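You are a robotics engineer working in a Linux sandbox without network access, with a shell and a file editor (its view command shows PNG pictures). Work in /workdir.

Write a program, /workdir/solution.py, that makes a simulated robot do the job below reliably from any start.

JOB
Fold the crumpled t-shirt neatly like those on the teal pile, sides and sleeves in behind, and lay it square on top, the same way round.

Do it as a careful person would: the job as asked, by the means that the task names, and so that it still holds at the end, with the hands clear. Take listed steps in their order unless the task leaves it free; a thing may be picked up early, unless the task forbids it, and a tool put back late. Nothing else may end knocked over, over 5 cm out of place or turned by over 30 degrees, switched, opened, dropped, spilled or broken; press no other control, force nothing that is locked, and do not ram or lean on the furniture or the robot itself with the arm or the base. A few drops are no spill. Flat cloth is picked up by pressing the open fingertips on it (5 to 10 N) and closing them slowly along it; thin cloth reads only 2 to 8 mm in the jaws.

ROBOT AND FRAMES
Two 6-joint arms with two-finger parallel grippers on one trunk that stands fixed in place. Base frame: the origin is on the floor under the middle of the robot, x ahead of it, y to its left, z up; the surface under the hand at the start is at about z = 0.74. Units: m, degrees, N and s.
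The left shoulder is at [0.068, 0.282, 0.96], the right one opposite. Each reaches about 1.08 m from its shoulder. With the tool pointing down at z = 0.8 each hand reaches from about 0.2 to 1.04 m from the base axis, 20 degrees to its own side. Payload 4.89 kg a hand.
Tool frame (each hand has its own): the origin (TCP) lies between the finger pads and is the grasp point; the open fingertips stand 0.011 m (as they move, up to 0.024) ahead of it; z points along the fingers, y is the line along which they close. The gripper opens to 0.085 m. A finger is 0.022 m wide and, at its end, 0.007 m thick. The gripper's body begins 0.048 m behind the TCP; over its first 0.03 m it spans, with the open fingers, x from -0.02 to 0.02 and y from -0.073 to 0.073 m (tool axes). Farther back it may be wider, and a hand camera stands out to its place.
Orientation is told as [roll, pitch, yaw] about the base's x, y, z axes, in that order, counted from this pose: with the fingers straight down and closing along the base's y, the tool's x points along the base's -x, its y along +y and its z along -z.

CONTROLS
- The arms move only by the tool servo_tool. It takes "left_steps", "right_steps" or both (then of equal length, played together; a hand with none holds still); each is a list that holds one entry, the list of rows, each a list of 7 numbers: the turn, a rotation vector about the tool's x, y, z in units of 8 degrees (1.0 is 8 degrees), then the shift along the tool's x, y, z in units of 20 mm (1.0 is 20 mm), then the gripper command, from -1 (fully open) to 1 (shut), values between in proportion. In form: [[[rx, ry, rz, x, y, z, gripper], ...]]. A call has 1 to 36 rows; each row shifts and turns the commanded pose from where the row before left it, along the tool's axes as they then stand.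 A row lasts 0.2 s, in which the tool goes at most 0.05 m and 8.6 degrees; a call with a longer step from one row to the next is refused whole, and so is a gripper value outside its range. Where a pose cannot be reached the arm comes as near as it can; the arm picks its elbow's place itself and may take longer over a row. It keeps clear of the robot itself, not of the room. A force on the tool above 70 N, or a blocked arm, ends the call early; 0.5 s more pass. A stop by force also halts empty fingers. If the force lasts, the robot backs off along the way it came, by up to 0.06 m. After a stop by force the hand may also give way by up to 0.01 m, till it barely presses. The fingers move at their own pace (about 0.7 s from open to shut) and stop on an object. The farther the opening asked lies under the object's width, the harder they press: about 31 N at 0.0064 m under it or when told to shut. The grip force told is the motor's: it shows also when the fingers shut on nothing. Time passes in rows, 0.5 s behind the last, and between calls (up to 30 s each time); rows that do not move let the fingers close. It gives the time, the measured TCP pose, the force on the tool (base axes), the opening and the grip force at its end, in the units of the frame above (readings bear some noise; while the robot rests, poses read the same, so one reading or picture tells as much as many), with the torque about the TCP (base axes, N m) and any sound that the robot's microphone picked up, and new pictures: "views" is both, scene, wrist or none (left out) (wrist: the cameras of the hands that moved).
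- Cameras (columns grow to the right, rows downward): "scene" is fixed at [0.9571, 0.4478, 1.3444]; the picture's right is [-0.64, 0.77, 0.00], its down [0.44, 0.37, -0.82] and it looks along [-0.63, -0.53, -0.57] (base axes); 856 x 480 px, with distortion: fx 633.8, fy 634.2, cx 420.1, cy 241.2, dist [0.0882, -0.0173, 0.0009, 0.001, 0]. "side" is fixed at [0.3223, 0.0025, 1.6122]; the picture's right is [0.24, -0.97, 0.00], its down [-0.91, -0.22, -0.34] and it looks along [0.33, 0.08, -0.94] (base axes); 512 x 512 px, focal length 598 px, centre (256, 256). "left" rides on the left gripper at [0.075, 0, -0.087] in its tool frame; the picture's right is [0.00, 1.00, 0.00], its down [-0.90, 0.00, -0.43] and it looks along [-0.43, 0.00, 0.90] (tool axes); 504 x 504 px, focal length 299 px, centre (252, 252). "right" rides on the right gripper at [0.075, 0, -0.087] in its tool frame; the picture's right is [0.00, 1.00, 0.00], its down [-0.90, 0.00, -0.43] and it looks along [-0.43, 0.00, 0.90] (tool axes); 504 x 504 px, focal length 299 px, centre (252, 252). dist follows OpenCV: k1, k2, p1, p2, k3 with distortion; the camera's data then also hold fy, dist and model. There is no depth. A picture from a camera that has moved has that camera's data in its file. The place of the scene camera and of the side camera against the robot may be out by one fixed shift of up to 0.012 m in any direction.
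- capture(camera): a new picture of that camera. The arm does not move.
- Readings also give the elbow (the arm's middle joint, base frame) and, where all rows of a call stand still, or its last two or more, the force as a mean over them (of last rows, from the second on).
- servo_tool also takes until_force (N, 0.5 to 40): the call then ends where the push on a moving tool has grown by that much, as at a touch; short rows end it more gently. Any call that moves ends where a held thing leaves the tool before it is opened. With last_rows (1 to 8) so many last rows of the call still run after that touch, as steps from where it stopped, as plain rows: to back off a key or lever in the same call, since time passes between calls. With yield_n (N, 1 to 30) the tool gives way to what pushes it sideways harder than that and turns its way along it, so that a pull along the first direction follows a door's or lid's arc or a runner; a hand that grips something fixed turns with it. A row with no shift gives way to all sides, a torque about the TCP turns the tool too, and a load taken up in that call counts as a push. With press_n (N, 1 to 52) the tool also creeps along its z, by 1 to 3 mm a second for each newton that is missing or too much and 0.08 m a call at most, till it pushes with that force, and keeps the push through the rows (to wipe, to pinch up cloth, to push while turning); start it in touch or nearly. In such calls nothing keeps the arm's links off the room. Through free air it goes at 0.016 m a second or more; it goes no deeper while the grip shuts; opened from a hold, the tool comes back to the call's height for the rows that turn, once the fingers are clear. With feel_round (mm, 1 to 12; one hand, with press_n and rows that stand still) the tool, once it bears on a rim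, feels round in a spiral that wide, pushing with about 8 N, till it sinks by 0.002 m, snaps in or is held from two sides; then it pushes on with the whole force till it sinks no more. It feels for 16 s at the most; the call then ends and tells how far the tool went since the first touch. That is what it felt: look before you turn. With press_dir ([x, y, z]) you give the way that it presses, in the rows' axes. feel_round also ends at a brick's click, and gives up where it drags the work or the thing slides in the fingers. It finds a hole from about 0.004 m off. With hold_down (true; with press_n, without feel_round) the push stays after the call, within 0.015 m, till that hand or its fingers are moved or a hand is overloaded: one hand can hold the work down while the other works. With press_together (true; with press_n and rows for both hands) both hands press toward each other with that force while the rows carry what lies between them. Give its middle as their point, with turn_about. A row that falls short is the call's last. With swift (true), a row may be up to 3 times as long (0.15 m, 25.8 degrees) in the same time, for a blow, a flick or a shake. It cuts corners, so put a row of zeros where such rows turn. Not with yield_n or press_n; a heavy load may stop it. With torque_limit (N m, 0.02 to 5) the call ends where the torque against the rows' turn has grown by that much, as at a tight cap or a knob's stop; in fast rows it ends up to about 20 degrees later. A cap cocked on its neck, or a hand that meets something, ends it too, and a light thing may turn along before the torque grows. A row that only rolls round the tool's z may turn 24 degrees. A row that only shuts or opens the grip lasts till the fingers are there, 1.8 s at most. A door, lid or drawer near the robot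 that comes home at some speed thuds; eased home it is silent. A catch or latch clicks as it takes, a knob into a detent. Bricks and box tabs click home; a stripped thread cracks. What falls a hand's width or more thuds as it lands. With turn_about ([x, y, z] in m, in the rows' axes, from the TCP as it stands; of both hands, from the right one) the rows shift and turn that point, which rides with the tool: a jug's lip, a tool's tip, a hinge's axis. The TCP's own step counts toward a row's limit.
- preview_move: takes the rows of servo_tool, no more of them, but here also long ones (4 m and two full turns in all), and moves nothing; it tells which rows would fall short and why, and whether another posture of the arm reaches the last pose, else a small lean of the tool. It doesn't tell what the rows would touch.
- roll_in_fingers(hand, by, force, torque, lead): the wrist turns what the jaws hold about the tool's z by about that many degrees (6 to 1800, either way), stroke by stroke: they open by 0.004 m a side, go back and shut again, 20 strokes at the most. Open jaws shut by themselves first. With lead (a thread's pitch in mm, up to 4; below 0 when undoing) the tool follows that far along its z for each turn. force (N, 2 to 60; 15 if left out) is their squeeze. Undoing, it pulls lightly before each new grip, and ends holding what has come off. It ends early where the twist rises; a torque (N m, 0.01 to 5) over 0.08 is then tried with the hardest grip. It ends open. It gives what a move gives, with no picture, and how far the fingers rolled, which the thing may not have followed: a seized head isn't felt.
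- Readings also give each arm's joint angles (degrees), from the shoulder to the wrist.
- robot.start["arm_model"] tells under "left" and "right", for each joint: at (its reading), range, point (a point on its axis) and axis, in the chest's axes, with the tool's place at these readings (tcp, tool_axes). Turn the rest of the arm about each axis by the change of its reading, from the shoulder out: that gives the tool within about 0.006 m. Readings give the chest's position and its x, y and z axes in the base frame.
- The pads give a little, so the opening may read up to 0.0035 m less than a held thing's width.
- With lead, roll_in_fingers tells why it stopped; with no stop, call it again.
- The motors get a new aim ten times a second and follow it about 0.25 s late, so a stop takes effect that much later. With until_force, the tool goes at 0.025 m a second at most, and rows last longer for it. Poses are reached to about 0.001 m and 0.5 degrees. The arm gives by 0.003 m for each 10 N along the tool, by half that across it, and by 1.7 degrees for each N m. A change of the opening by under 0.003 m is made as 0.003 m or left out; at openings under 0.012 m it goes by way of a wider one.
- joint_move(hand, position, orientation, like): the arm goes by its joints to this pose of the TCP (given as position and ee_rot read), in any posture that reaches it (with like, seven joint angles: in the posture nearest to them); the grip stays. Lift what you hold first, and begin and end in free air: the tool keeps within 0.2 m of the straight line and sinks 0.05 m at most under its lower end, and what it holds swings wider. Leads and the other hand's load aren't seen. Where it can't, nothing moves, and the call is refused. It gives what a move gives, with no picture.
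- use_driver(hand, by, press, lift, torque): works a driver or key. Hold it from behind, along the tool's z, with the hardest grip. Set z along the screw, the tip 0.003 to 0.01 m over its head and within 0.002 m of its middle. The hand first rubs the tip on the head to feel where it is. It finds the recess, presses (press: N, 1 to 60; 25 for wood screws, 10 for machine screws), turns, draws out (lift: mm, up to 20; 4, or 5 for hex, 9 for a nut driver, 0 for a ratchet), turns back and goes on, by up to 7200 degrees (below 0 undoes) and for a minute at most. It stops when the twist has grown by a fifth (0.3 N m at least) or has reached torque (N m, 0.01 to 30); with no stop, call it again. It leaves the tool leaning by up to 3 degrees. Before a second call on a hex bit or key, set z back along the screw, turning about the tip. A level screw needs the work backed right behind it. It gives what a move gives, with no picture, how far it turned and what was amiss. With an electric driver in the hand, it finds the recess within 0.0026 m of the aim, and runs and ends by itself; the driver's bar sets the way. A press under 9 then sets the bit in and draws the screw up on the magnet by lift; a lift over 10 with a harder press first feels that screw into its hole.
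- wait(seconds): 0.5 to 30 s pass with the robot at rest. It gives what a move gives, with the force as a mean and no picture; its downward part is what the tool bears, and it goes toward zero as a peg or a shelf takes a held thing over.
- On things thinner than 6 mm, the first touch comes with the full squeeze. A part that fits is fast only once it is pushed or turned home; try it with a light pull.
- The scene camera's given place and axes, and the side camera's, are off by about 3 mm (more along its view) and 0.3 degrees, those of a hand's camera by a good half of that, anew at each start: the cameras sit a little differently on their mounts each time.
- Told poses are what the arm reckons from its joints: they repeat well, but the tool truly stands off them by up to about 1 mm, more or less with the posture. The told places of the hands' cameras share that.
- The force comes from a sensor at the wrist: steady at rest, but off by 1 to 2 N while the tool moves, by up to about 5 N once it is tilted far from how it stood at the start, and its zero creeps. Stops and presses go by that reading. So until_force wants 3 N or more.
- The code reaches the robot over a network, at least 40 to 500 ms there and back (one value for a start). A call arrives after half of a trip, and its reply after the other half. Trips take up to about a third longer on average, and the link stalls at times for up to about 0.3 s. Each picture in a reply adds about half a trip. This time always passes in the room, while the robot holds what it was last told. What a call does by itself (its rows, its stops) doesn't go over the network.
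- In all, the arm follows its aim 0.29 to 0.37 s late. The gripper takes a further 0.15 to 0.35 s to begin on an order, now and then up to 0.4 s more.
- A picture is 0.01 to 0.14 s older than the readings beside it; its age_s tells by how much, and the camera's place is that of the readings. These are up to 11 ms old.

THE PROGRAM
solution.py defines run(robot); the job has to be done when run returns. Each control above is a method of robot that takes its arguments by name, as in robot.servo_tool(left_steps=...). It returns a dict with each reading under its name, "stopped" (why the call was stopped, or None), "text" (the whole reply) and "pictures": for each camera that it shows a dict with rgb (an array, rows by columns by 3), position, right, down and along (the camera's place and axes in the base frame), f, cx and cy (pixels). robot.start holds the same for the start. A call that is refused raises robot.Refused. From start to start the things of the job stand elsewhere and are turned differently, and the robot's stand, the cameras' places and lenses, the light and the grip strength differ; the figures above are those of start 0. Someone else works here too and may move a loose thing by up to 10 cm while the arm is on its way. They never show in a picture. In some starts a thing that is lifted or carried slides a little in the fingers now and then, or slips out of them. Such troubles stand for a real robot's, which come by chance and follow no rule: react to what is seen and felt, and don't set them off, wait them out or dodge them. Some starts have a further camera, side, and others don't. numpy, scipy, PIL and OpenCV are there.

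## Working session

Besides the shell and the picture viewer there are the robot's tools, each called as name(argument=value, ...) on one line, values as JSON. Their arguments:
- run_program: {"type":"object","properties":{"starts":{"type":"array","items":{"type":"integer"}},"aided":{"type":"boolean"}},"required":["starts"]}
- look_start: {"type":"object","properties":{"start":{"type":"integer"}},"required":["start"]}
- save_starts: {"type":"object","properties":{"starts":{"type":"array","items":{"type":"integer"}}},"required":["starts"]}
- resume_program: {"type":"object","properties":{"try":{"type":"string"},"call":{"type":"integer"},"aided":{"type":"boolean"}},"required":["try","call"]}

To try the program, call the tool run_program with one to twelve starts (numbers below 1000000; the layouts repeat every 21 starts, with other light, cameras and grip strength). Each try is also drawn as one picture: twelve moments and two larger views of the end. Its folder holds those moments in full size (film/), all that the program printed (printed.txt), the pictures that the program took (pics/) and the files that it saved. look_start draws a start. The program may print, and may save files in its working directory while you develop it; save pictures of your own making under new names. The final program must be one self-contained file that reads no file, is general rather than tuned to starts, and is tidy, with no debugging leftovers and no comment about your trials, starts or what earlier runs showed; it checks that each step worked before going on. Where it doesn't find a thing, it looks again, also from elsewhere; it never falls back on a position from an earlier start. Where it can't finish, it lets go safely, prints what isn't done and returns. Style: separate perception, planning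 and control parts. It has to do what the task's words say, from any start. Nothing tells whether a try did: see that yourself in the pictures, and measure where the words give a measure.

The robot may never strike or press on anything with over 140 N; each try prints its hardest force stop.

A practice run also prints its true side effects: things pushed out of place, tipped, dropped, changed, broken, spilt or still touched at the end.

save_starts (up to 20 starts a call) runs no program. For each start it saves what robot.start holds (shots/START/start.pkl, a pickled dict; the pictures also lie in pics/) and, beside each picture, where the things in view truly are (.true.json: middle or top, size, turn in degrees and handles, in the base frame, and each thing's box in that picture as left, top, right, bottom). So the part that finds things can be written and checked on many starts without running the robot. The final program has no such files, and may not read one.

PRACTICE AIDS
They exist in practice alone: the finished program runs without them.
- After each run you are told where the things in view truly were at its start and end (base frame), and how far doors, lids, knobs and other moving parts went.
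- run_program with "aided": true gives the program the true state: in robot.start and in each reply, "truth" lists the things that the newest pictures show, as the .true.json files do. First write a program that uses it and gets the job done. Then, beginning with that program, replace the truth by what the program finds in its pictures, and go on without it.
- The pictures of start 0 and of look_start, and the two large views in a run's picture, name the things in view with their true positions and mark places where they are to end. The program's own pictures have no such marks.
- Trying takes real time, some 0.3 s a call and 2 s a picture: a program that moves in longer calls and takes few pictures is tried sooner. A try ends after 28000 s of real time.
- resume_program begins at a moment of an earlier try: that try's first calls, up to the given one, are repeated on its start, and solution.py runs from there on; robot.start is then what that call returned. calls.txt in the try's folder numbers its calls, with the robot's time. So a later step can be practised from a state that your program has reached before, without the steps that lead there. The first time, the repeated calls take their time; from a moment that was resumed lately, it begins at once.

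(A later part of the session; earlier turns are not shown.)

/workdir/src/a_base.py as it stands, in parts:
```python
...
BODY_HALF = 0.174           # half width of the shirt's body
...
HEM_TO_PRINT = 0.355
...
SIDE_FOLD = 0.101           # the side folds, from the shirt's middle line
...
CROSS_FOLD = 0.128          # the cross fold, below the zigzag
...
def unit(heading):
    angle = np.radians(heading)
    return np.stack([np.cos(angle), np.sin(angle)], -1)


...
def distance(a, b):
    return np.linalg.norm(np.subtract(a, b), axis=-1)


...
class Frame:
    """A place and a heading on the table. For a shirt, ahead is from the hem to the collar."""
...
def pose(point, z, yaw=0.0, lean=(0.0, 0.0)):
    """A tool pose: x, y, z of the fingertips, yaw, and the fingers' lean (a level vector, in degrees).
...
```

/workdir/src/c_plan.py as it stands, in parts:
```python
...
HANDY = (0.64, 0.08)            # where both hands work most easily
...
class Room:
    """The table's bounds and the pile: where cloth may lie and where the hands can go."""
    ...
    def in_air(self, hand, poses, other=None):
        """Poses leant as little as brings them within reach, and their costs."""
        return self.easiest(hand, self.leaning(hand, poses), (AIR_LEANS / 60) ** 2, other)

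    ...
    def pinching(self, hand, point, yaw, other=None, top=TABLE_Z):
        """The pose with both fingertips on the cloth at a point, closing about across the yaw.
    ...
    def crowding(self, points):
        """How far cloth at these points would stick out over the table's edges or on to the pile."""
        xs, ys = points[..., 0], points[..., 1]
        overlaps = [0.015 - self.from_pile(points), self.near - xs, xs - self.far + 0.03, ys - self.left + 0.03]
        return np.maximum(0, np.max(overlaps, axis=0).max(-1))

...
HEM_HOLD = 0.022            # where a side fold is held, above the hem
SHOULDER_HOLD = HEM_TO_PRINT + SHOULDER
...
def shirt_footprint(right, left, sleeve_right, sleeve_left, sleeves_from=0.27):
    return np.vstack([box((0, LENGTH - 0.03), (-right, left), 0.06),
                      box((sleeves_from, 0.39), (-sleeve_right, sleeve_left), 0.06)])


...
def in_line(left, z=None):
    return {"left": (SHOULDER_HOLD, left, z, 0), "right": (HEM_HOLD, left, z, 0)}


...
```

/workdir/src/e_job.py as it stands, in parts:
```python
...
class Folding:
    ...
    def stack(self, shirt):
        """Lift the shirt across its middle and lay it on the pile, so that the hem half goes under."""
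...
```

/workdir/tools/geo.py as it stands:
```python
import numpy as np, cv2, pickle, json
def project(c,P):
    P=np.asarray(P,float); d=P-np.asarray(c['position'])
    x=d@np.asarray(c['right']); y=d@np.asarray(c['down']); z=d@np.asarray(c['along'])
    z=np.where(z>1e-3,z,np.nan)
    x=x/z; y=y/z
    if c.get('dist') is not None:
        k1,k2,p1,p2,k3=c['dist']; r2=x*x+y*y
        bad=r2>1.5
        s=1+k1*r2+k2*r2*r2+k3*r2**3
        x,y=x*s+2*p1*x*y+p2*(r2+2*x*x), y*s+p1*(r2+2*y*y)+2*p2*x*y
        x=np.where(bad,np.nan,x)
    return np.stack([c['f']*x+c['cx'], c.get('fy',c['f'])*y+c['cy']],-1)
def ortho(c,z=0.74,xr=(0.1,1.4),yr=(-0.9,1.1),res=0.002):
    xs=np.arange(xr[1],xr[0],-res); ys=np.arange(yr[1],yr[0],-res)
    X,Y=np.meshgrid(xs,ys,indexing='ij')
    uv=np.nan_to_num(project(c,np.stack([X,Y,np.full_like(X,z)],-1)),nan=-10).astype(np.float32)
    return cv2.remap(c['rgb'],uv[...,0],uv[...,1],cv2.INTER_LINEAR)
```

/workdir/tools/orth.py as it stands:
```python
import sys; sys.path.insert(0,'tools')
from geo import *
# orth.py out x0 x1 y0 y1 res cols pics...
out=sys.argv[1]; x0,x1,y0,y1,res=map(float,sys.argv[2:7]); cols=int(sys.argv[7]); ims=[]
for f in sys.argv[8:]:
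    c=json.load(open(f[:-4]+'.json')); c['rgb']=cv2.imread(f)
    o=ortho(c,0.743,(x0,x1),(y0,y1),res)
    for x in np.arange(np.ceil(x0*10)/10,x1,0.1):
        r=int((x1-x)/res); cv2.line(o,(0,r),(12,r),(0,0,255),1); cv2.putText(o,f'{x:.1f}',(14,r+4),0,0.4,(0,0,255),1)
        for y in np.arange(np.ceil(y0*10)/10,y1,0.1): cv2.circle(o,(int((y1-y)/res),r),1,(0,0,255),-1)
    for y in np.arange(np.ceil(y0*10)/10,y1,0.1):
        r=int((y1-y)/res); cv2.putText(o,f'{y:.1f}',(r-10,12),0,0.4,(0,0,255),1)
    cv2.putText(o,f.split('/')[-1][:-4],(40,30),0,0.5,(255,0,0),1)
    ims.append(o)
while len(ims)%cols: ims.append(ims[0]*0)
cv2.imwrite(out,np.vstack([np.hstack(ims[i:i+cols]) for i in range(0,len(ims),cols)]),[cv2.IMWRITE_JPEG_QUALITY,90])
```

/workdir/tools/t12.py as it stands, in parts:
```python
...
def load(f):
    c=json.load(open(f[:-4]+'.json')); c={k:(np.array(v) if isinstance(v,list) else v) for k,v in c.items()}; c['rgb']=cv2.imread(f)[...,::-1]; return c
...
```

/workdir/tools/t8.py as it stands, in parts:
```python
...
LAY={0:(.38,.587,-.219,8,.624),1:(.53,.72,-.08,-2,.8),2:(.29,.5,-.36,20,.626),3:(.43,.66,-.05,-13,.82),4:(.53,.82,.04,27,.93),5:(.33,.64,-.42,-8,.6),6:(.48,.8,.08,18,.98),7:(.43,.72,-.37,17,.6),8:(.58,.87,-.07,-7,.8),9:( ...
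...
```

```bash
cd /workdir && python3 tools/orth.py view/a.jpg 0.4 1.0 -0.2 0.8 0.0022 3 runs/016_start2/pics/060_left.png runs/016_start6/pics/060_left.png runs/016_start7/pics/059_left.png runs/016_start8/pics/061_left.png runs/016_start11/pics/059_left.png runs/016_start0/pics/138_left.png runs/016_start6/pics/052_left.png runs/016_start8/pics/053_left.png runs/016_start11/pics/051_left.png; cat runs/016_start6/printed.txt | sed -n '28,70p' | cut -c1-200
```

```text
[23] spread/stretch t=89.1 real=642 l [0.733, 0.609, 1.268] [1, -4, 0] F3 g4.4 | r [0.718, 0.293, 1.254] [58, -37, -20] F5 g4.0 stopped in row 11 (right hand): the force on the tool changed by as much
[24] spread t=96.2 real=692 l [0.507, 0.628, 0.768] [0, 0, 0] F3 g4.0 | r [0.508, 0.339, 0.769] [0, 0, 0] F2 g4.0 
[25] spread/unpinch/press t=98.7 real=711 l [0.507, 0.628, 0.766] [0, 0, 0] F1 g44.0 | r [0.508, 0.339, 0.764] [0, 0, 0] F2 g44.4 
[26] spread/unpinch t=99.8 real=716 l [0.507, 0.628, 0.846] [0, 0, 0] F1 g44.0 | r [0.508, 0.339, 0.844] [0, 0, 0] F1 g44.4 
[27] look t=103.0 real=720 l [0.664, 0.483, 1.306] [0, 5, 0] F0 g85.2 | r [0.707, 0.048, 1.176] [2, -7, 0] F1 g85.2 
SHIRT area 0.118 whole True mark ([0.732, 0.48], -1.5) hem ([0.493, 0.481], 0.3) corners [[0.494, 0.314], [0.492, 0.648]] pile ([0.8, 0.082], 17.5)
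  OUTLINE collar 0.097 length 0.242 spread True | left print 0.198 hem 0.161 min 0.164 out 0.010 tucked False | right print 0.189 hem 0.163 min 0.164 out 0.014 tucked False
STEP tuck_right
[28] tuck_right/grasp_side/grasp t=106.4 real=724 l [0.778, 0.376, 0.868] [0, 0, -1] F1 g39.6 | r [0.506, 0.389, 0.868] [4, -10, -2] F1 g40.0 
[29] tuck_right/grasp_side/grasp/pinch t=108.0 real=729 l [0.78, 0.378, 0.768] [0, 0, -1] F1 g39.6 | r [0.508, 0.391, 0.77] [0, -8, -1] F0 g40.0 
[30] tuck_right/grasp_side/grasp/pinch/press t=111.7 real=757 l [0.78, 0.378, 0.767] [0, 0, -1] F6 g3.6 | r [0.509, 0.391, 0.767] [0, -8, -1] F5 g3.6 
[31] tuck_right t=116.4 real=795 l [0.646, 0.661, 1.141] [0, 0, 70] F1 g3.6 | r [0.52, 0.324, 1.14] [-4, -19, 70] F2 g3.2 
[32] tuck_right/stretch t=119.5 real=815 l [0.646, 0.661, 1.141] [0, 0, 70] F3 g3.6 | r [0.499, 0.267, 1.141] [-4, -19, 70] F3 g3.2 
[33] tuck_right t=126.1 real=865 l [0.882, 0.627, 0.78] [0, 0, 70] F2 g3.6 | r [0.743, 0.245, 0.778] [-7, -13, 71] F1 g3.2 
[34] tuck_right/release t=129.5 real=883 l [0.906, 0.617, 0.85] [0, 0, 70] F1 g20.4 | r [0.766, 0.236, 0.849] [-7, -13, 71] F1 g20.4 
[35] look t=132.9 real=888 l [0.675, 0.497, 1.305] [0, 3, 0] F0 g84.8 | r [0.706, 0.049, 1.174] [2, -7, 0] F1 g85.2 
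SHIRT area 0.137 whole True mark ([0.782, 0.6], 74.0) hem None corners [[0.504, 0.308], [0.532, 0.67]] pile ([0.8, 0.082], 17.5)
  OUTLINE collar 0.113 length 0.365 spread True | left print 0.228 hem 0.168 min 0.183 out 0.034 tucked False | right print 0.106 hem 0.085 min 0.083 out 0.004 tucked True
STEP tuck_left
[36] tuck_left/grasp_side/grasp t=136.3 real=892 l [0.701, 0.674, 0.868] [0, 0, 74] F1 g39.6 | r [0.587, 0.302, 0.869] [0, 0, 74] F0 g40.0 
[37] tuck_left/grasp_side/grasp/pinch t=137.9 real=896 l [0.699, 0.676, 0.767] [0, 0, 74] F1 g39.6 | r [0.587, 0.302, 0.768] [0, 0, 74] F1 g40.0 
[38] tuck_left/grasp_side/grasp/pinch/press t=141.4 real=919 l [0.699, 0.676, 0.766] [0, 0, 74] F6 g4.0 | r [0.588, 0.302, 0.766] [0, 0, 74] F6 g3.6 
[39] tuck_left t=145.7 real=953 l [0.699, 0.678, 0.776] [0, 0, 74] F2 g3.6 | r [0.588, 0.301, 0.775] [0, 0, 73] F1 g3.6 
[40] tuck_left/release t=148.2 real=966 l [0.675, 0.686, 0.846] [0, 0, 74] F1 g20.0 | r [0.563, 0.308, 0.845] [0, 0, 73] F1 g19.6 
[41] look t=151.5 real=971 l [0.692, 0.476, 1.306] [0, 0, 0] F1 g84.8 | r [0.706, 0.049, 1.174] [2, -7, 0] F1 g85.2 
SHIRT area 0.095 whole True mark ([0.768, 0.608], 74.0) hem None corners [[0.572, 0.284], [0.702, 0.726]] pile ([0.8, 0.082], 17.5)
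  OUTLINE collar 0.109 length 0.368 spread True | left print 0.096 hem 0.100 min 0.095 out 0.004 tucked True | right print 0.111 hem 0.096 min 0.092 out 0.001 tucked True
STEP stack
[42] stack/grasp t=154.8 real=976 l [0.738, 0.483, 0.868] [0, 0, -18] F0 g50.0 | r [0.481, -0.361, 1.126] [0, 0, 0] F1 g50.4 
[43] stack/grasp/pinch t=156.2 real=980 l [0.737, 0.484, 0.768] [0, 0, -18] F1 g50.0 | r [0.481, -0.361, 1.126] [0, 0, 0] F1 g50.4 
[44] stack/grasp/pinch/press t=164.4 real=1043 l [0.737, 0.483, 0.766] [0, 0, -18] F6 g4.8 | r [0.481, -0.361, 1.126] [0, 0, 0] F1 g50.4 
[45] stack t=170.3 real=1084 l [0.92, 0.125, 1.072] [16, -12, -74] F2 g4.4 | r [0.481, -0.36, 1.126] [0, 0, 0] F0 g50.4 
[46] stack t=174.6 real=1118 l [0.688, 0.047, 0.816] [45, 0, -72] F3 g4.0 | r [0.481, -0.36, 1.126] [0, 0, 0] F0 g50.4 
[47] stack/release t=177.1 real=1135 l [0.66, 0.038, 0.886] [45, 0, -72] F4 g22.0 | r [0.481, -0.36, 1.126] [0, 0, 0] F1 g50.4 
[48] final t=180.6 real=1140 l [0.5, 0.533, 1.124] [0, 0, 0] F1 g85.2 | r [0.727, 0.048, 1.125] [3, -6, 0] F1 g85.2 
........................................................................................................................................................................................................
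```

View /workdir/view/a.jpg

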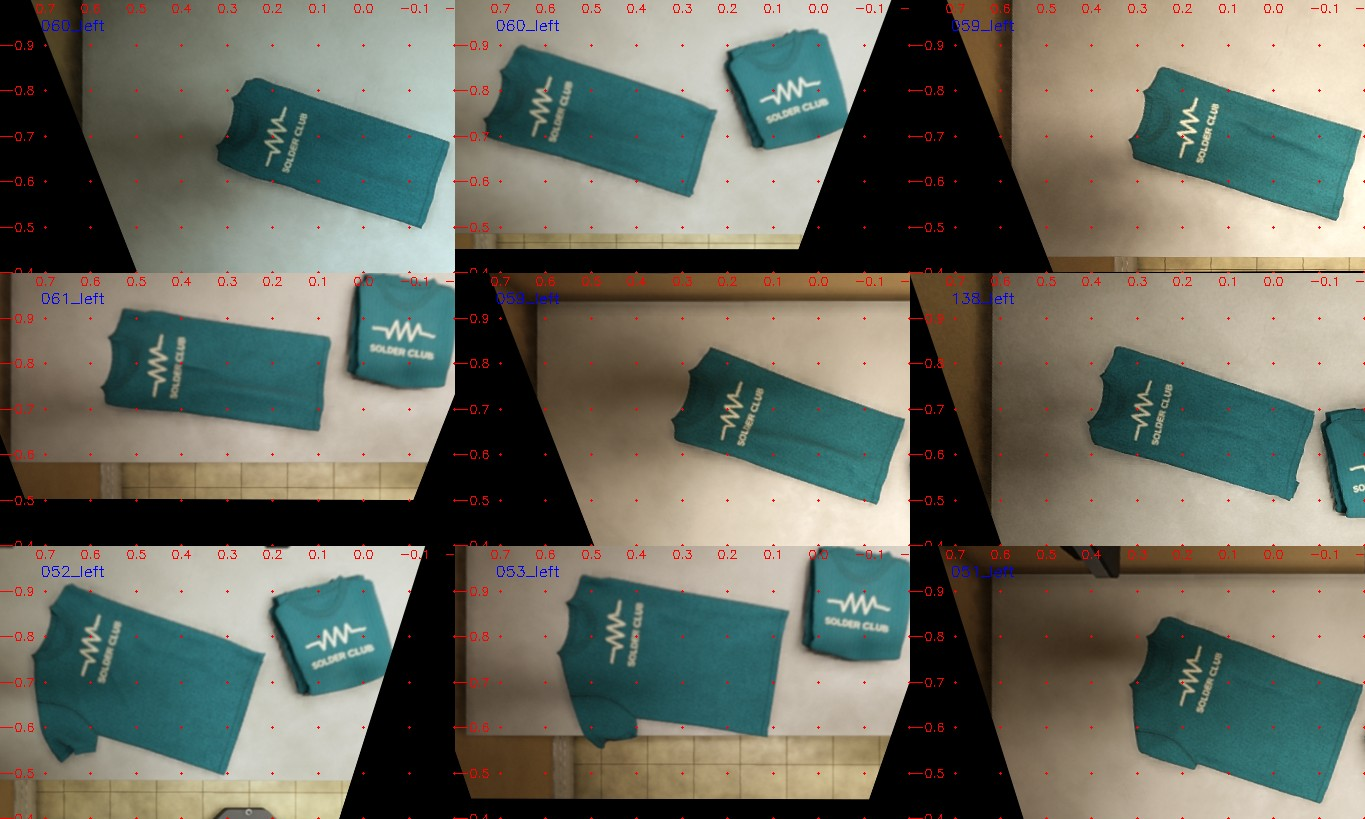

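```bash
cd /workdir && cat > tools/t13.py <<'E'
import sys,time
exec(''.join(open(f'src/{f}.py').read() for f in('a_base','b_see','c_plan')))
exec([l for l in open('tools/t8.py') if l.startswith('LAY=')][0])
SH=0.075
def ev(r,heading):
    footprint = shirt_footprint(SIDE_FOLD + 0.02, BODY_HALF, SIDE_FOLD + 0.02, BODY_HALF + 0.03) - (0.015, 0)
    F=HEM_TO_PRINT-CROSS_FOLD
    moments = [(1,{'left':(F,SH,None,-90),'right':(F,-SH,None,90)}),(1, in_line(-SIDE_FOLD - 0.025, 0.76)), (1, in_line(SIDE_FOLD + 0.025)),
               (0.5, {'left':(SHOULDER_HOLD,.275,1.1,0),'right':(HEM_HOLD,.2,1.1,0)}), (0.5, in_line(-0.07, 0.91))]
    xs = max(r.near, 0.36) + np.arange(0.01, 0.34, 0.015)
    ys = max(r.pile.origin[1], -0.3) + np.arange(0.1, 0.56, 0.015)
    x,y=(v.ravel() for v in np.meshgrid(xs,ys)); o=np.stack([x,y],-1); ax=np.stack([unit(heading),unit(heading+90)])
    cloth=o[:,None]+footprint@ax; cr=r.crowding(cloth); k=cr<0.003
    if not k.any(): return 'none'
    o=o[k]; o=o[np.argsort(distance(o+footprint.mean(0)@ax,HANDY))[:120]]; C=[]
    for w,places in moments:
        other=None; c=0
        for hand,(a,l,z,yaw) in places.items():
            p=o+(a,l)@ax; h=np.full(len(p),heading+yaw)
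            other,cost=r.pinching(hand,p,h,other) if z is None else r.in_air(hand,pose(p,z,h),other); c=c+cost
        C.append(c)
    C=np.array(C); b=C.sum(0).argmin()
    return f'({o[b,0]:.2f},{o[b,1]:5.2f}) '+' '.join(f'{c:4.0f}' for c in C[:,b])
for k in [int(a) for a in sys.argv[1:]] or LAY:
    x0,px,py,a,w=LAY[k]; r=Room(x0,x0+.76,w,Frame((px,py),a)); print('layout',k,LAY[k])
    for h in (-10,0,10,20,30,40,50,60,70): print('   ',h,ev(r,h))
E
python3 tools/t13.py 6 4 17 8 0 7 11
```

```text
layout 6 (0.48, 0.8, 0.08, 18, 0.98)
    -10 (0.52, 0.42)    1    0   77   74    1
    0 (0.52, 0.36)    1    0    5   28    1
    10 (0.54, 0.33)    3    0    3   15    0
    20 (0.56, 0.29)    5    0    1    2    0
    30 (0.58, 0.26)   37    0    0    2    0
    40 (0.61, 0.27)  110    0    0    1    0
    50 (0.62, 0.27)  146    0    0    0    0
    60 (0.64, 0.27)  144    0    0    0    0
    70 (0.66, 0.26)  125    0    0    0    0
layout 4 (0.53, 0.82, 0.04, 27, 0.93)
    -10 (0.59, 0.38)    1    1   67   69    1
    0 (0.59, 0.34)    3    0    8   31    1
    10 (0.60, 0.30)    5    0    3   11    0
    20 (0.61, 0.25)   20    0    7    1    0
    30 (0.63, 0.21)   56    0    0    1    0
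    40 (0.66, 0.23)  127    0    0    0    0
    50 (0.68, 0.25)  157    0    0    0    0
    60 (0.69, 0.25)  154    0    0    0    0
    70 (0.71, 0.23)  135    0    0    0    0
layout 17 (0.53, 0.7, 0.05, -3, 0.93)
    -10 (0.60, 0.33)    1    0   29   39    1
    0 (0.61, 0.30)    3    0    7   17    0
    10 (0.60, 0.30)    5    0    3    8    0
    20 (0.63, 0.30)   63    0    3    7    0
    30 (0.63, 0.29)   96    0    1    1    0
    40 (0.66, 0.29)  159    0    0    1    0
    50 (0.68, 0.27)  177    0    0    0    0
    60 (0.69, 0.24)  150    0    0    0    0
    70 (0.71, 0.22)  131    0    0    0    0
layout 8 (0.58, 0.87, -0.07, -7, 0.8)
    -10 (0.62, 0.24)    0    0   13   11    0
    0 (0.60, 0.20)    0    0    4    1    0
    10 (0.64, 0.17)    3    0    4    1    0
    20 (0.66, 0.15)   14    0    3    0    0
    30 (0.68, 0.15)   66    0    0    0    0
    40 (0.71, 0.17)  130    0    0    1    0
    50 (0.72, 0.15)  120    0    0    0    0
    60 (0.74, 0.14)  104    0    0    0    0
    70 (0.76, 0.12)   85    0    0    0    0
layout 0 (0.38, 0.587, -0.219, 8, 0.624)
    -10 (0.53, 0.12)    0    0    0    0    0
    0 (0.41, 0.05)    0    0    0    1    0
    10 (0.45, 0.02)    0    0    0    0    0
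    20 (0.47, 0.02)    0    0    0    0    0
    30 (0.48, 0.02)    0    0    0   21    0
    40 (0.65,-0.01)    5    0    0   23    0
    50 (0.63,-0.03)    9    0    0   22    0
    60 (0.61,-0.03)    7    0    0   19    0
    70 (0.60,-0.04)    2    0    0    6    0
layout 7 (0.43, 0.72, -0.37, 17, 0.6)
    -10 (0.47,-0.02)    0    0    0    0    0
    0 (0.47,-0.03)    0    0    0    0    0
    10 (0.48,-0.05)    0    0    0    0    0
    20 (0.52,-0.02)    0    0    0    0    0
    30 (0.53,-0.06)    0    0    0    0    0
    40 (0.56,-0.08)    0    0    0    0    0
    50 (0.57,-0.12)    0    0    0    0    0
    60 (0.59,-0.14)    0    0    0    0    0
    70 (0.60,-0.15)    0    0    0    0    0
layout 11 (0.19, 0.52, -0.32, 16, 0.626)
    -10 (0.40, 0.04)    0    0    0    1    0
    0 (0.37,-0.05)    0    0    0    0    0
    10 (0.41, 0.01)    0    0    0    0    0
    20 (0.43,-0.03)    0    0    0    0    0
    30 (0.45,-0.06)    0    0    0    0    0
    40 (0.47,-0.08)    0    0    0    0    0
    50 (0.51,-0.08)    0    0    0    0    0
    60 (0.55,-0.12)    0    0    0    0    0
    70 (0.58,-0.15)    0    0    0    0    0
```

```bash
cd /workdir && grep -A8 "^\[45\]" runs/016_start2/printed.txt | cut -c1-330; grep -A5 "^\[45\]" runs/016_start11/printed.txt | cut -c1-330; sed -n 1,75p runs/016_start0/printed.txt | cut -c1-175
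```

```text
[45] stack t=176.3 real=1155 l [0.624, -0.3, 1.064] [20, -47, -79] F2 g4.0 | r [0.48, -0.36, 1.125] [0, 0, 0] F1 g50.4 
[46] stack t=182.0 real=1202 l [0.4, -0.403, 0.817] [45, 0, -70] F5 g4.0 | r [0.48, -0.36, 1.125] [0, 0, 0] F0 g50.4 
[47] stack/release t=184.3 real=1221 l [0.394, -0.405, 0.818] [45, 0, -70] F5 g22.0 | r [0.48, -0.36, 1.125] [0, 0, 0] F1 g50.4  REACH row 5 (row 5: the arm would meet the other arm; short by 0.024 m and 0.0 degrees)
FAILED the left hand fell short
[48] let_go t=185.5 real=1228 l [0.394, -0.405, 0.817] [45, 0, -70] F5 g22.0 | r [0.48, -0.36, 1.125] [0, 0, 0] F1 g50.4 
[49] let_go t=188.8 real=1240 l [0.394, -0.406, 0.918] [45, 0, -70] F6 g40.0 | r [0.48, -0.36, 1.125] [0, 0, 0] F1 g40.4 
[50] look t=191.0 real=1243 l [0.458, -0.266, 1.034] [30, -11, -52] F3 g84.8 | r [0.528, -0.359, 1.134] [-7, 42, -3] F1 g85.2  REACH row 7 (row 7: the arm would meet the other arm; short by 0.012 m and 2.0 degrees)
FAILED the left hand fell short
[51] let_go t=192.3 real=1244 l [0.458, -0.266, 1.034] [30, -11, -52] F4 g84.8 | r [0.528, -0.359, 1.133] [-7, 42, -3] F1 g85.2 
[45] stack t=160.4 real=1038 l [0.64, -0.278, 1.073] [8, -18, -76] F2 g3.6 | r [0.481, -0.359, 1.125] [0, 0, 0] F1 g50.4 
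[46] stack t=165.0 real=1087 l [0.413, -0.351, 0.824] [43, 0, -74] F3 g3.6 | r [0.481, -0.36, 1.125] [0, 0, 0] F1 g50.4  REACH row 19 (row 19: the arm would meet the other arm; short by 0.013 m and 2.0 degrees)
[47] stack/release t=167.1 real=1103 l [0.413, -0.351, 0.824] [43, 0, -74] F3 g21.6 | r [0.481, -0.36, 1.125] [0, 0, 0] F0 g50.4  REACH row 5 (row 5: the arm would meet the other arm; short by 0.031 m and 0.0 degrees)
FAILED the left hand fell short
[48] let_go t=168.1 real=1109 l [0.413, -0.351, 0.824] [43, 0, -74] F3 g21.6 | r [0.481, -0.36, 1.125] [0, 0, 0] F1 g50.4 
[49] let_go t=170.7 real=1120 l [0.413, -0.352, 0.918] [43, 0, -74] F3 g39.6 | r [0.481, -0.36, 1.125] [0, 0, 0] F0 g40.5 
[1] survey t=2.5 real=3 l [0.673, 0.36, 1.305] [0, 5, 0] F1 g85.2 | r [0.672, -0.259, 1.305] [0, 5, 0] F0 g85.2 
ROOM 0.3740000000000002 1.140000000000001 0.6260000000000012 ([0.584, -0.217], 8.5)
[2] look t=6.2 real=8 l [0.578, 0.032, 1.304] [0, 0, 0] F1 g85.2 | r [0.657, -0.248, 1.174] [0, 10, 0] F1 g85.2 
SHIRT area 0.033 whole True mark None hem None corners [[0.54, -0.044], [0.56, 0.122]] pile ([0.586, -0.217], 8.5)
STEP shake_out
[3] shake_out/grasp_corner/grasp t=10.8 real=14 l [0.617, 0.146, 0.868] [0, 0, 97] F1 g39.6 | r [0.48, -0.359, 1.125] [0, 0, 0] F1 g40.0 
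[4] shake_out/grasp_corner/grasp/pinch t=12.8 real=21 l [0.615, 0.147, 0.768] [0, 0, 97] F1 g40.0 | r [0.48, -0.359, 1.125] [0, 0, 0] F1 g40.0 
[5] shake_out/grasp_corner/grasp/pinch/press t=16.0 real=58 l [0.615, 0.147, 0.767] [0, 0, 97] F5 g3.6 | r [0.48, -0.359, 1.125] [0, 0, 0] F1 g40.0 
[6] shake_out/trail t=25.1 real=175 l [0.857, 0.339, 0.822] [0, 0, 40] F1 g3.6 | r [0.48, -0.36, 1.126] [0, 0, 0] F1 g40.0 
[7] shake_out/trail t=26.3 real=190 l [0.872, 0.352, 0.795] [0, 0, 40] F2 g3.6 | r [0.48, -0.36, 1.125] [0, 0, 0] F1 g40.0 
[8] shake_out/glance t=29.5 real=234 l [0.872, 0.352, 0.795] [0, 0, 40] F1 g3.6 | r [0.531, 0.049, 1.304] [3, -1, 0] F1 g85.2 
[9] shake_out/grasp_corner/grasp t=33.6 real=283 l [0.872, 0.352, 0.795] [0, 0, 40] F1 g3.6 | r [0.656, 0.076, 0.867] [0, 0, 96] F0 g40.4 
[10] shake_out/grasp_corner/grasp/pinch t=35.5 real=303 l [0.872, 0.352, 0.795] [0, 0, 40] F1 g3.6 | r [0.658, 0.075, 0.768] [0, 0, 96] F1 g40.4 
[11] shake_out/grasp_corner/grasp/pinch/press t=39.3 real=340 l [0.872, 0.352, 0.795] [0, 0, 40] F1 g3.6 | r [0.659, 0.075, 0.768] [0, 0, 96] F6 g3.6 
[12] shake_out/hang_between_corners t=45.6 real=401 l [0.384, 0.338, 1.245] [0, 0, 90] F1 g3.6 | r [0.386, -0.002, 1.243] [0, 0, 90] F1 g3.6 
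[13] shake_out/hang_between_corners/stretch t=49.6 real=433 l [0.384, 0.337, 1.244] [0, 0, 90] F2 g3.6 | r [0.386, -0.068, 1.243] [0, 0, 90] F2 g3.6 stopped in row 16 (right h
[14] shake_out/hang_between_corners t=55.2 real=478 l [0.724, 0.364, 0.795] [0, 0, 90] F1 g3.6 | r [0.723, -0.029, 0.794] [0, 0, 90] F1 g3.6 
[15] shake_out/release t=58.3 real=501 l [0.724, 0.364, 0.795] [0, 0, 90] F1 g3.6 | r [0.722, -0.029, 0.864] [0, 0, 90] F1 g35.6 
[16] shake_out/glance t=62.1 real=525 l [0.723, 0.364, 0.795] [0, 0, 90] F1 g3.6 | r [0.536, 0.048, 1.305] [7, 3, 0] F1 g84.8 
[17] shake_out/grasp_corner/grasp t=65.6 real=547 l [0.723, 0.364, 0.795] [0, 0, 90] F1 g3.6 | r [0.429, 0.163, 0.868] [0, 0, 18] F1 g40.0 
[18] shake_out/grasp_corner/grasp/pinch t=67.4 real=558 l [0.723, 0.364, 0.795] [0, 0, 90] F1 g3.6 | r [0.43, 0.164, 0.768] [0, 0, 18] F0 g40.0 
[19] shake_out/grasp_corner/grasp/pinch/press t=75.6 real=623 l [0.723, 0.364, 0.795] [0, 0, 90] F1 g3.6 | r [0.43, 0.164, 0.766] [0, 0, 18] F6 g3.2 
[20] shake_out/hang_between_corners t=81.3 real=668 l [0.385, 0.342, 1.245] [0, 0, 90] F1 g3.6 | r [0.386, -0.005, 1.243] [0, 0, 90] F1 g3.2 
[21] shake_out/hang_between_corners/stretch t=86.1 real=699 l [0.386, 0.341, 1.245] [0, 0, 90] F3 g3.6 | r [0.386, -0.09, 1.244] [0, 0, 90] F2 g3.2 stopped in row 19 (right ha
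[22] shake_out/hang_between_corners t=91.7 real=739 l [0.724, 0.377, 0.794] [0, 0, 90] F1 g3.6 | r [0.726, -0.041, 0.795] [0, 0, 90] F2 g3.2 
[23] shake_out/release t=94.7 real=759 l [0.724, 0.378, 0.794] [0, 0, 90] F1 g3.6 | r [0.725, -0.041, 0.866] [0, 0, 90] F1 g35.2 
[24] shake_out/glance t=98.5 real=784 l [0.724, 0.378, 0.794] [0, 0, 90] F1 g3.6 | r [0.534, 0.047, 1.305] [7, 3, 0] F1 g84.8 
[25] shake_out/trail t=107.8 real=856 l [0.654, 0.169, 1.079] [0, 0, 40] F1 g3.6 | r [0.48, -0.36, 1.125] [0, 0, 0] F0 g84.8 
[26] shake_out/trail t=110.6 real=877 l [0.873, 0.354, 0.796] [0, 0, 40] F2 g3.6 | r [0.48, -0.36, 1.125] [0, 0, 0] F1 g84.8 
[27] shake_out/release t=113.7 real=889 l [0.872, 0.353, 0.865] [0, 0, 40] F2 g35.6 | r [0.48, -0.36, 1.125] [0, 0, 0] F1 g84.8 
[28] look t=117.5 real=893 l [0.592, 0.109, 1.304] [0, 4, 0] F1 g85.2 | r [0.66, -0.217, 1.174] [0, 10, 0] F1 g84.8 
[29] look t=119.9 real=896 l [0.615, 0.206, 1.366] [0, -2, 0] F1 g85.2 | r [0.66, -0.217, 1.176] [0, 10, 0] F1 g84.8 
SHIRT area 0.052 whole True mark None hem None corners [[0.578, 0.072], [0.654, 0.294]] pile ([0.586, -0.217], 8.5)
STEP shake_out
[30] shake_out/grasp_corner/grasp t=123.8 real=900 l [0.6, 0.086, 0.867] [0, 0, 30] F2 g40.4 | r [0.48, -0.36, 1.124] [0, 0, 0] F1 g40.0 
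[31] shake_out/grasp_corner/grasp/pinch t=125.9 real=906 l [0.599, 0.084, 0.768] [0, 0, 30] F1 g40.4 | r [0.48, -0.359, 1.124] [0, 0, 0] F1 g40.0 
[32] shake_out/grasp_corner/grasp/pinch/press t=133.9 real=967 l [0.6, 0.084, 0.767] [0, 0, 30] F7 g3.6 | r [0.48, -0.359, 1.124] [0, 0, 0] F1 g40.0 
[33] shake_out/trail t=142.9 real=1029 l [0.494, 0.036, 1.266] [0, 0, -140] F2 g3.2 | r [0.48, -0.36, 1.125] [0, 0, 0] F1 g40.0 
[34] shake_out/trail t=146.9 real=1057 l [0.875, 0.352, 0.797] [0, 0, -140] F1 g3.2 | r [0.481, -0.36, 1.126] [0, 0, 0] F1 g40.0 
[35] shake_out/glance t=150.1 real=1078 l [0.874, 0.353, 0.797] [0, 0, -140] F1 g3.2 | r [0.53, 0.048, 1.305] [4, 0, 0] F1 g85.2 
[36] shake_out/grasp_corner/grasp t=154.0 real=1109 l [0.874, 0.353, 0.797] [0, 0, -140] F2 g3.2 | r [0.553, 0.01, 0.868] [0, 0, 78] F1 g40.0 
[37] shake_out/grasp_corner/grasp/pinch t=155.8 real=1121 l [0.874, 0.353, 0.797] [0, 0, -140] F1 g3.2 | r [0.553, 0.009, 0.769] [0, 0, 78] F2 g40.0 
[38] shake_out/grasp_corner/grasp/pinch/press t=163.7 real=1186 l [0.874, 0.353, 0.797] [0, 0, -140] F1 g3.2 | r [0.554, 0.009, 0.769] [0, 0, 78] F6 g3.2 
[39] shake_out/hang_between_corners t=169.8 real=1229 l [0.385, 0.382, 1.245] [0, 0, -90] F1 g3.2 | r [0.386, -0.046, 1.243] [0, 0, 90] F1 g2.4 
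[40] shake_out/hang_between_corners/stretch t=175.7 real=1257 l [0.384, 0.381, 1.245] [0, 0, -90] F2 g3.2 | r [0.386, -0.16, 1.244] [0, 0, 90] F2 g2.4 stopped in row 25 (right
[41] shake_out/hang_between_corners t=181.3 real=1292 l [0.724, 0.418, 0.795] [0, 0, -90] F1 g3.2 | r [0.724, -0.111, 0.801] [0, 0, 90] F2 g2.4 
[42] shake_out/release t=184.4 real=1314 l [0.724, 0.418, 0.795] [0, 0, -90] F1 g3.2 | r [0.723, -0.111, 0.871] [0, 0, 90] F1 g35.6 
[43] shake_out/glance t=188.2 real=1336 l [0.724, 0.418, 0.795] [0, 0, -90] F1 g3.2 | r [0.535, 0.045, 1.306] [7, 3, 0] F0 g85.2 
[44] shake_out/grasp_corner/grasp t=191.6 real=1358 l [0.724, 0.418, 0.795] [0, 0, -90] F1 g3.2 | r [0.519, 0.17, 0.867] [0, 0, -17] F0 g40.0 
[45] shake_out/grasp_corner/grasp/pinch t=193.5 real=1367 l [0.724, 0.418, 0.795] [0, 0, -90] F1 g3.2 | r [0.52, 0.171, 0.768] [0, 0, -17] F1 g40.0 
[46] shake_out/grasp_corner/grasp/pinch/press t=196.7 real=1384 l [0.724, 0.418, 0.795] [0, 0, -90] F1 g3.2 | r [0.521, 0.172, 0.767] [0, 0, -17] F6 g3.6 
[47] shake_out/hang_between_corners t=203.4 real=1420 l [0.382, 0.323, 1.244] [0, 0, -90] F1 g3.2 | r [0.385, 0.012, 1.242] [0, 0, 90] F2 g3.6 
[48] shake_out/hang_between_corners/stretch t=208.2 real=1453 l [0.382, 0.321, 1.244] [0, 0, -90] F3 g3.2 | r [0.387, -0.076, 1.243] [0, 0, 90] F3 g3.6 stopped in row 20 (righ
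[49] shake_out/hang_between_corners t=213.8 real=1490 l [0.723, 0.36, 0.794] [0, 0, -90] F2 g3.6 | r [0.724, -0.022, 0.795] [0, 0, 90] F1 g3.6 
[50] shake_out/release t=216.6 real=1502 l [0.724, 0.361, 0.794] [0, 0, -90] F1 g3.6 | r [0.724, -0.023, 0.865] [0, 0, 90] F1 g35.6 
[51] shake_out/glance t=220.5 real=1520 l [0.724, 0.361, 0.794] [0, 0, -90] F1 g3.6 | r [0.535, 0.046, 1.305] [7, 3, 0] F1 g85.2 
[52] shake_out/trail t=229.7 real=1584 l [0.656, 0.169, 1.078] [0, 0, -140] F1 g3.2 | r [0.479, -0.36, 1.124] [0, 0, 0] F1 g85.2 
[53] shake_out/trail t=232.5 real=1608 l [0.875, 0.352, 0.796] [0, 0, -140] F1 g3.2 | r [0.48, -0.359, 1.125] [0, 0, 0] F1 g85.2 
[54] shake_out/release t=235.3 real=1617 l [0.875, 0.352, 0.866] [0, 0, -140] F1 g35.2 | r [0.48, -0.359, 1.125] [0, 0, 0] F1 g85.2 
[55] look t=240.4 real=1621 l [0.592, 0.108, 1.304] [0, 5, 0] F1 g85.2 | r [0.66, -0.217, 1.174] [0, 10, 0] F0 g85.2 
[56] look t=242.7 real=1623 l [0.595, 0.191, 1.366] [0, -1, 0] F1 g85.2 | r [0.658, -0.216, 1.175] [0, 10, 0] F0 g85.2 
SHIRT area 0.058 whole True mark None hem None corners [[0.476, 0.06], [0.486, 0.142]] pile ([0.586, -0.217], 8.5)
STEP shake_out
[57] shake_out/grasp_corner/grasp t=246.9 real=1627 l [0.496, 0.074, 0.868] [0, 0, 31] F1 g40.0 | r [0.48, -0.36, 1.125] [0, 0, 0] F1 g40.4 
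[58] shake_out/grasp_corner/grasp/pinch t=249.0 real=1631 l [0.498, 0.073, 0.768] [0, 0, 31] F1 g40.0 | r [0.48, -0.36, 1.125] [0, 0, 0] F0 g40.4 
[59] shake_out/grasp_corner/grasp/pinch/press t=252.8 real=1652 l [0.498, 0.073, 0.768] [0, 0, 31] F7 g3.2 | r [0.48, -0.36, 1.125] [0, 0, 0] F1 g40.4 
[60] shake_out/trail t=261.8 real=1697 l [0.496, 0.034, 1.266] [0, 0, -140] F1 g3.2 | r [0.48, -0.36, 1.125] [0, 0, 0] F1 g40.4 
[61] shake_out/trail t=265.8 real=1720 l [0.873, 0.351, 0.794] [0, 0, -140] F2 g3.2 | r [0.48, -0.36, 1.125] [0, 0, 0] F0 g40.4 
[62] shake_out/glance t=269.0 real=1739 l [0.873, 0.351, 0.794] [0, 0, -140] F1 g3.2 | r [0.53, 0.049, 1.305] [3, 0, 0] F0 g85.2 
[63] shake_out/grasp_corner/grasp t=273.3 real=1764 l [0.873, 0.351, 0.794] [0, 0, -140] F1 g3.2 | r [0.585, 0.023, 0.868] [0, 0, 98] F1 g40.4 
[64] shake_out/grasp_corner/grasp/pinch t=275.1 real=1775 l [0.873, 0.351, 0.794] [0, 0, -140] F1 g3.2 | r [0.584, 0.02, 0.768] [0, 0, 98] F1 g40.4 
[65] shake_out/grasp_corner/grasp/pinch/press t=282.9 real=1826 l [0.873, 0.351, 0.794] [0, 0, -140] F1 g3.2 | r [0.585, 0.021, 0.767] [0, 0, 98] F6 g2.8 
[66] shake_out/hang_between_corners t=288.8 real=1861 l [0.383, 0.382, 1.244] [0, 0, -90] F1 g3.2 | r [0.385, -0.044, 1.242] [0, 0, 90] F1 g2.8 
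[67] shake_out/hang_between_corners/stretch t=292.6 real=1881 l [0.383, 0.381, 1.244] [0, 0, -90] F3 g3.2 | r [0.384, -0.105, 1.242] [0, 0, 90] F2 g2.8 stopped in row 14 (righ
[68] shake_out/hang_between_corners t=298.2 real=1916 l [0.724, 0.405, 0.795] [0, 0, -90] F1 g3.2 | r [0.722, -0.07, 0.793] [0, 0, 90] F2 g2.8 
```

```bash
cd /workdir && ls runs/016_start0/pics/*.png | sed 's/.*\///' | tr '\n' ' '
```

```text
000_left.png 000_right.png 000_scene.png 000_side.png 001_left.png 001_right.png 002_left.png 002_right.png 004_left.png 004_right.png 011_right.png 012_right.png 023_right.png 025_right.png 036_right.png 043_left.png 043_right.png 044_left.png 044_right.png 046_left.png 046_right.png 053_right.png 054_right.png 064_right.png 066_right.png 075_right.png 080_left.png 080_right.png 081_left.png 081_right.png 083_left.png 083_right.png 089_right.png 090_right.png 099_right.png 100_right.png 109_right.png 111_left.png 111_right.png 112_left.png 112_right.png 122_left.png 122_right.png 123_left.png 123_right.png 131_left.png 131_right.png 132_left.png 132_right.png 138_left.png 138_right.png 139_left.png 139_right.png 146_left.png 146_right.png 
```

```bash
cd /workdir && P=runs/016_start0/pics; python3 tools/orth.py view/a.jpg 0.3 1.0 -0.2 0.5 0.0021 4 $P/002_left.png $P/011_right.png $P/023_right.png $P/036_right.png $P/044_left.png $P/053_right.png $P/064_right.png $P/075_right.png $P/081_left.png $P/089_right.png $P/099_right.png $P/122_left.png
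```

```text
(no output)
```

View /workdir/view/a.jpg

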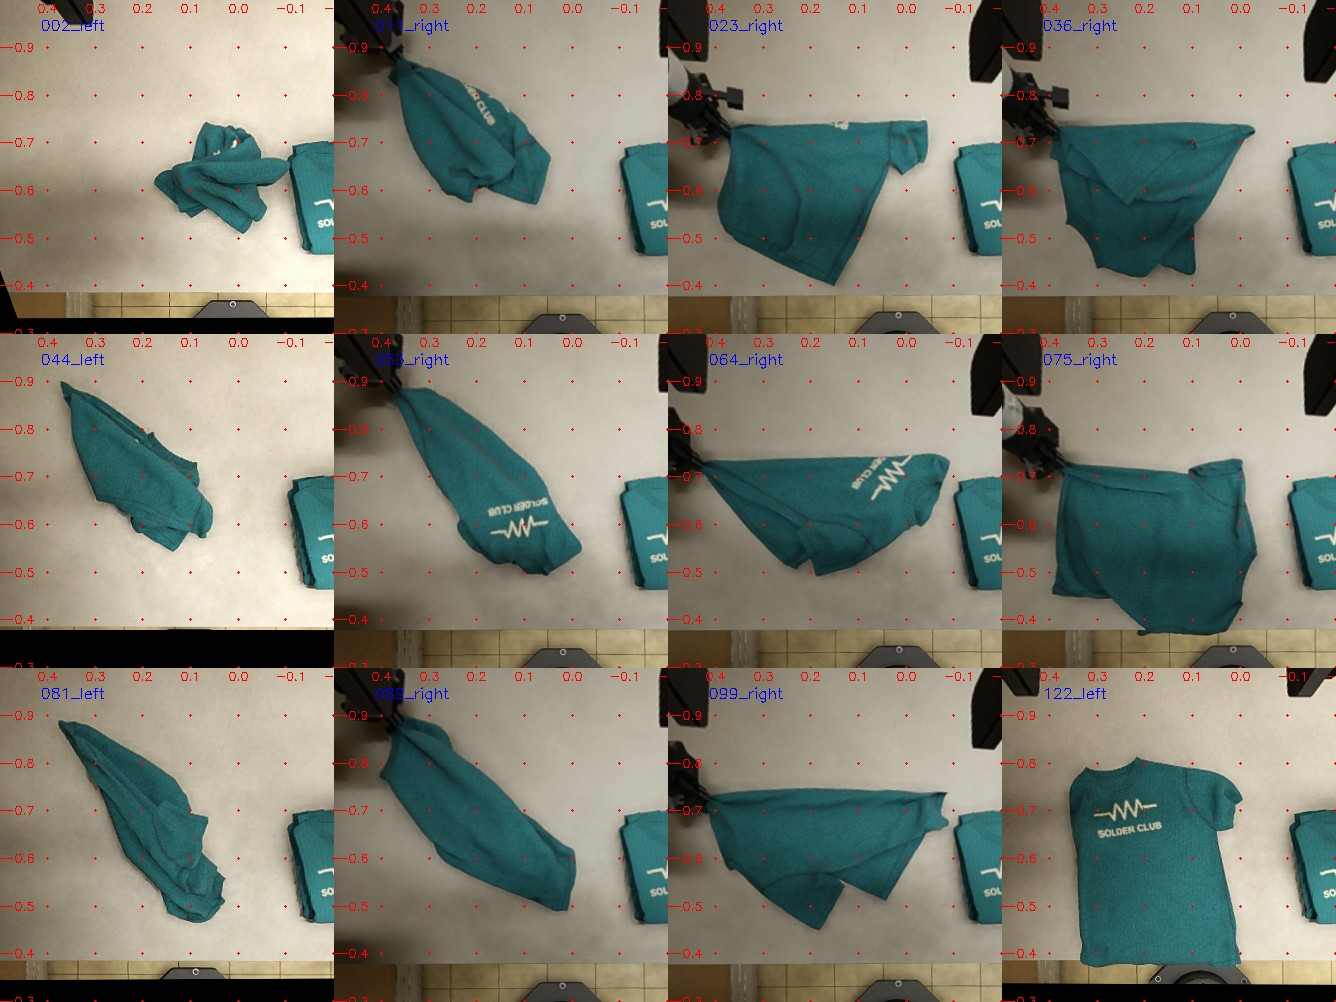

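```bash
cd /workdir && cat > tools/t14.py <<'E'
import sys,re; sys.path.insert(0,'tools')
from geo import *
ims=[]
for r in sys.argv[1:]:
    L=[l for l in open(f'runs/{r}/printed.txt') if 'grasp/pinch/press' in l][0]
    m=re.search(r'l \[([^\]]*)\] \[([^\]]*)\]',L); p=eval(m.group(1)); yaw=eval(m.group(2))[2]
    f=f'runs/{r}/pics/004_left.png'; c=json.load(open(f[:-4]+'.json')); c['rgb']=cv2.imread(f)
    f=f'runs/{r}/pics/002_left.png'; d=json.load(open(f[:-4]+'.json')); d['rgb']=cv2.imread(f)
    col=[]
    for cc in (d,c):
        h=0.08; res=0.0007; o=ortho(cc,0.745,(p[0]-h,p[0]+h),(p[1]-h,p[1]+h),res); o=np.clip(o*1.5,0,255).astype(np.uint8)
        a=np.radians(yaw); u=np.array([np.cos(a),np.sin(a)]); v=np.array([-u[1],u[0]])
        for s in(-1,1):
            q=[s*0.0235*v+k*0.011*u for k in(-1,1)]; q=[(int((h-w[1])/res),int((h-w[0])/res)) for w in q]; cv2.line(o,*q,(0,0,255),2)
        cv2.putText(o,r,(3,14),0,0.5,(255,0,0),1); col.append(o)
    ims.append(np.vstack(col))
cv2.imwrite('view/a.jpg',np.hstack(ims))
E
python3 tools/t14.py 016_start0 016_start2 016_start6 016_start7 016_start8 016_start11
```

```text
(no output)
```

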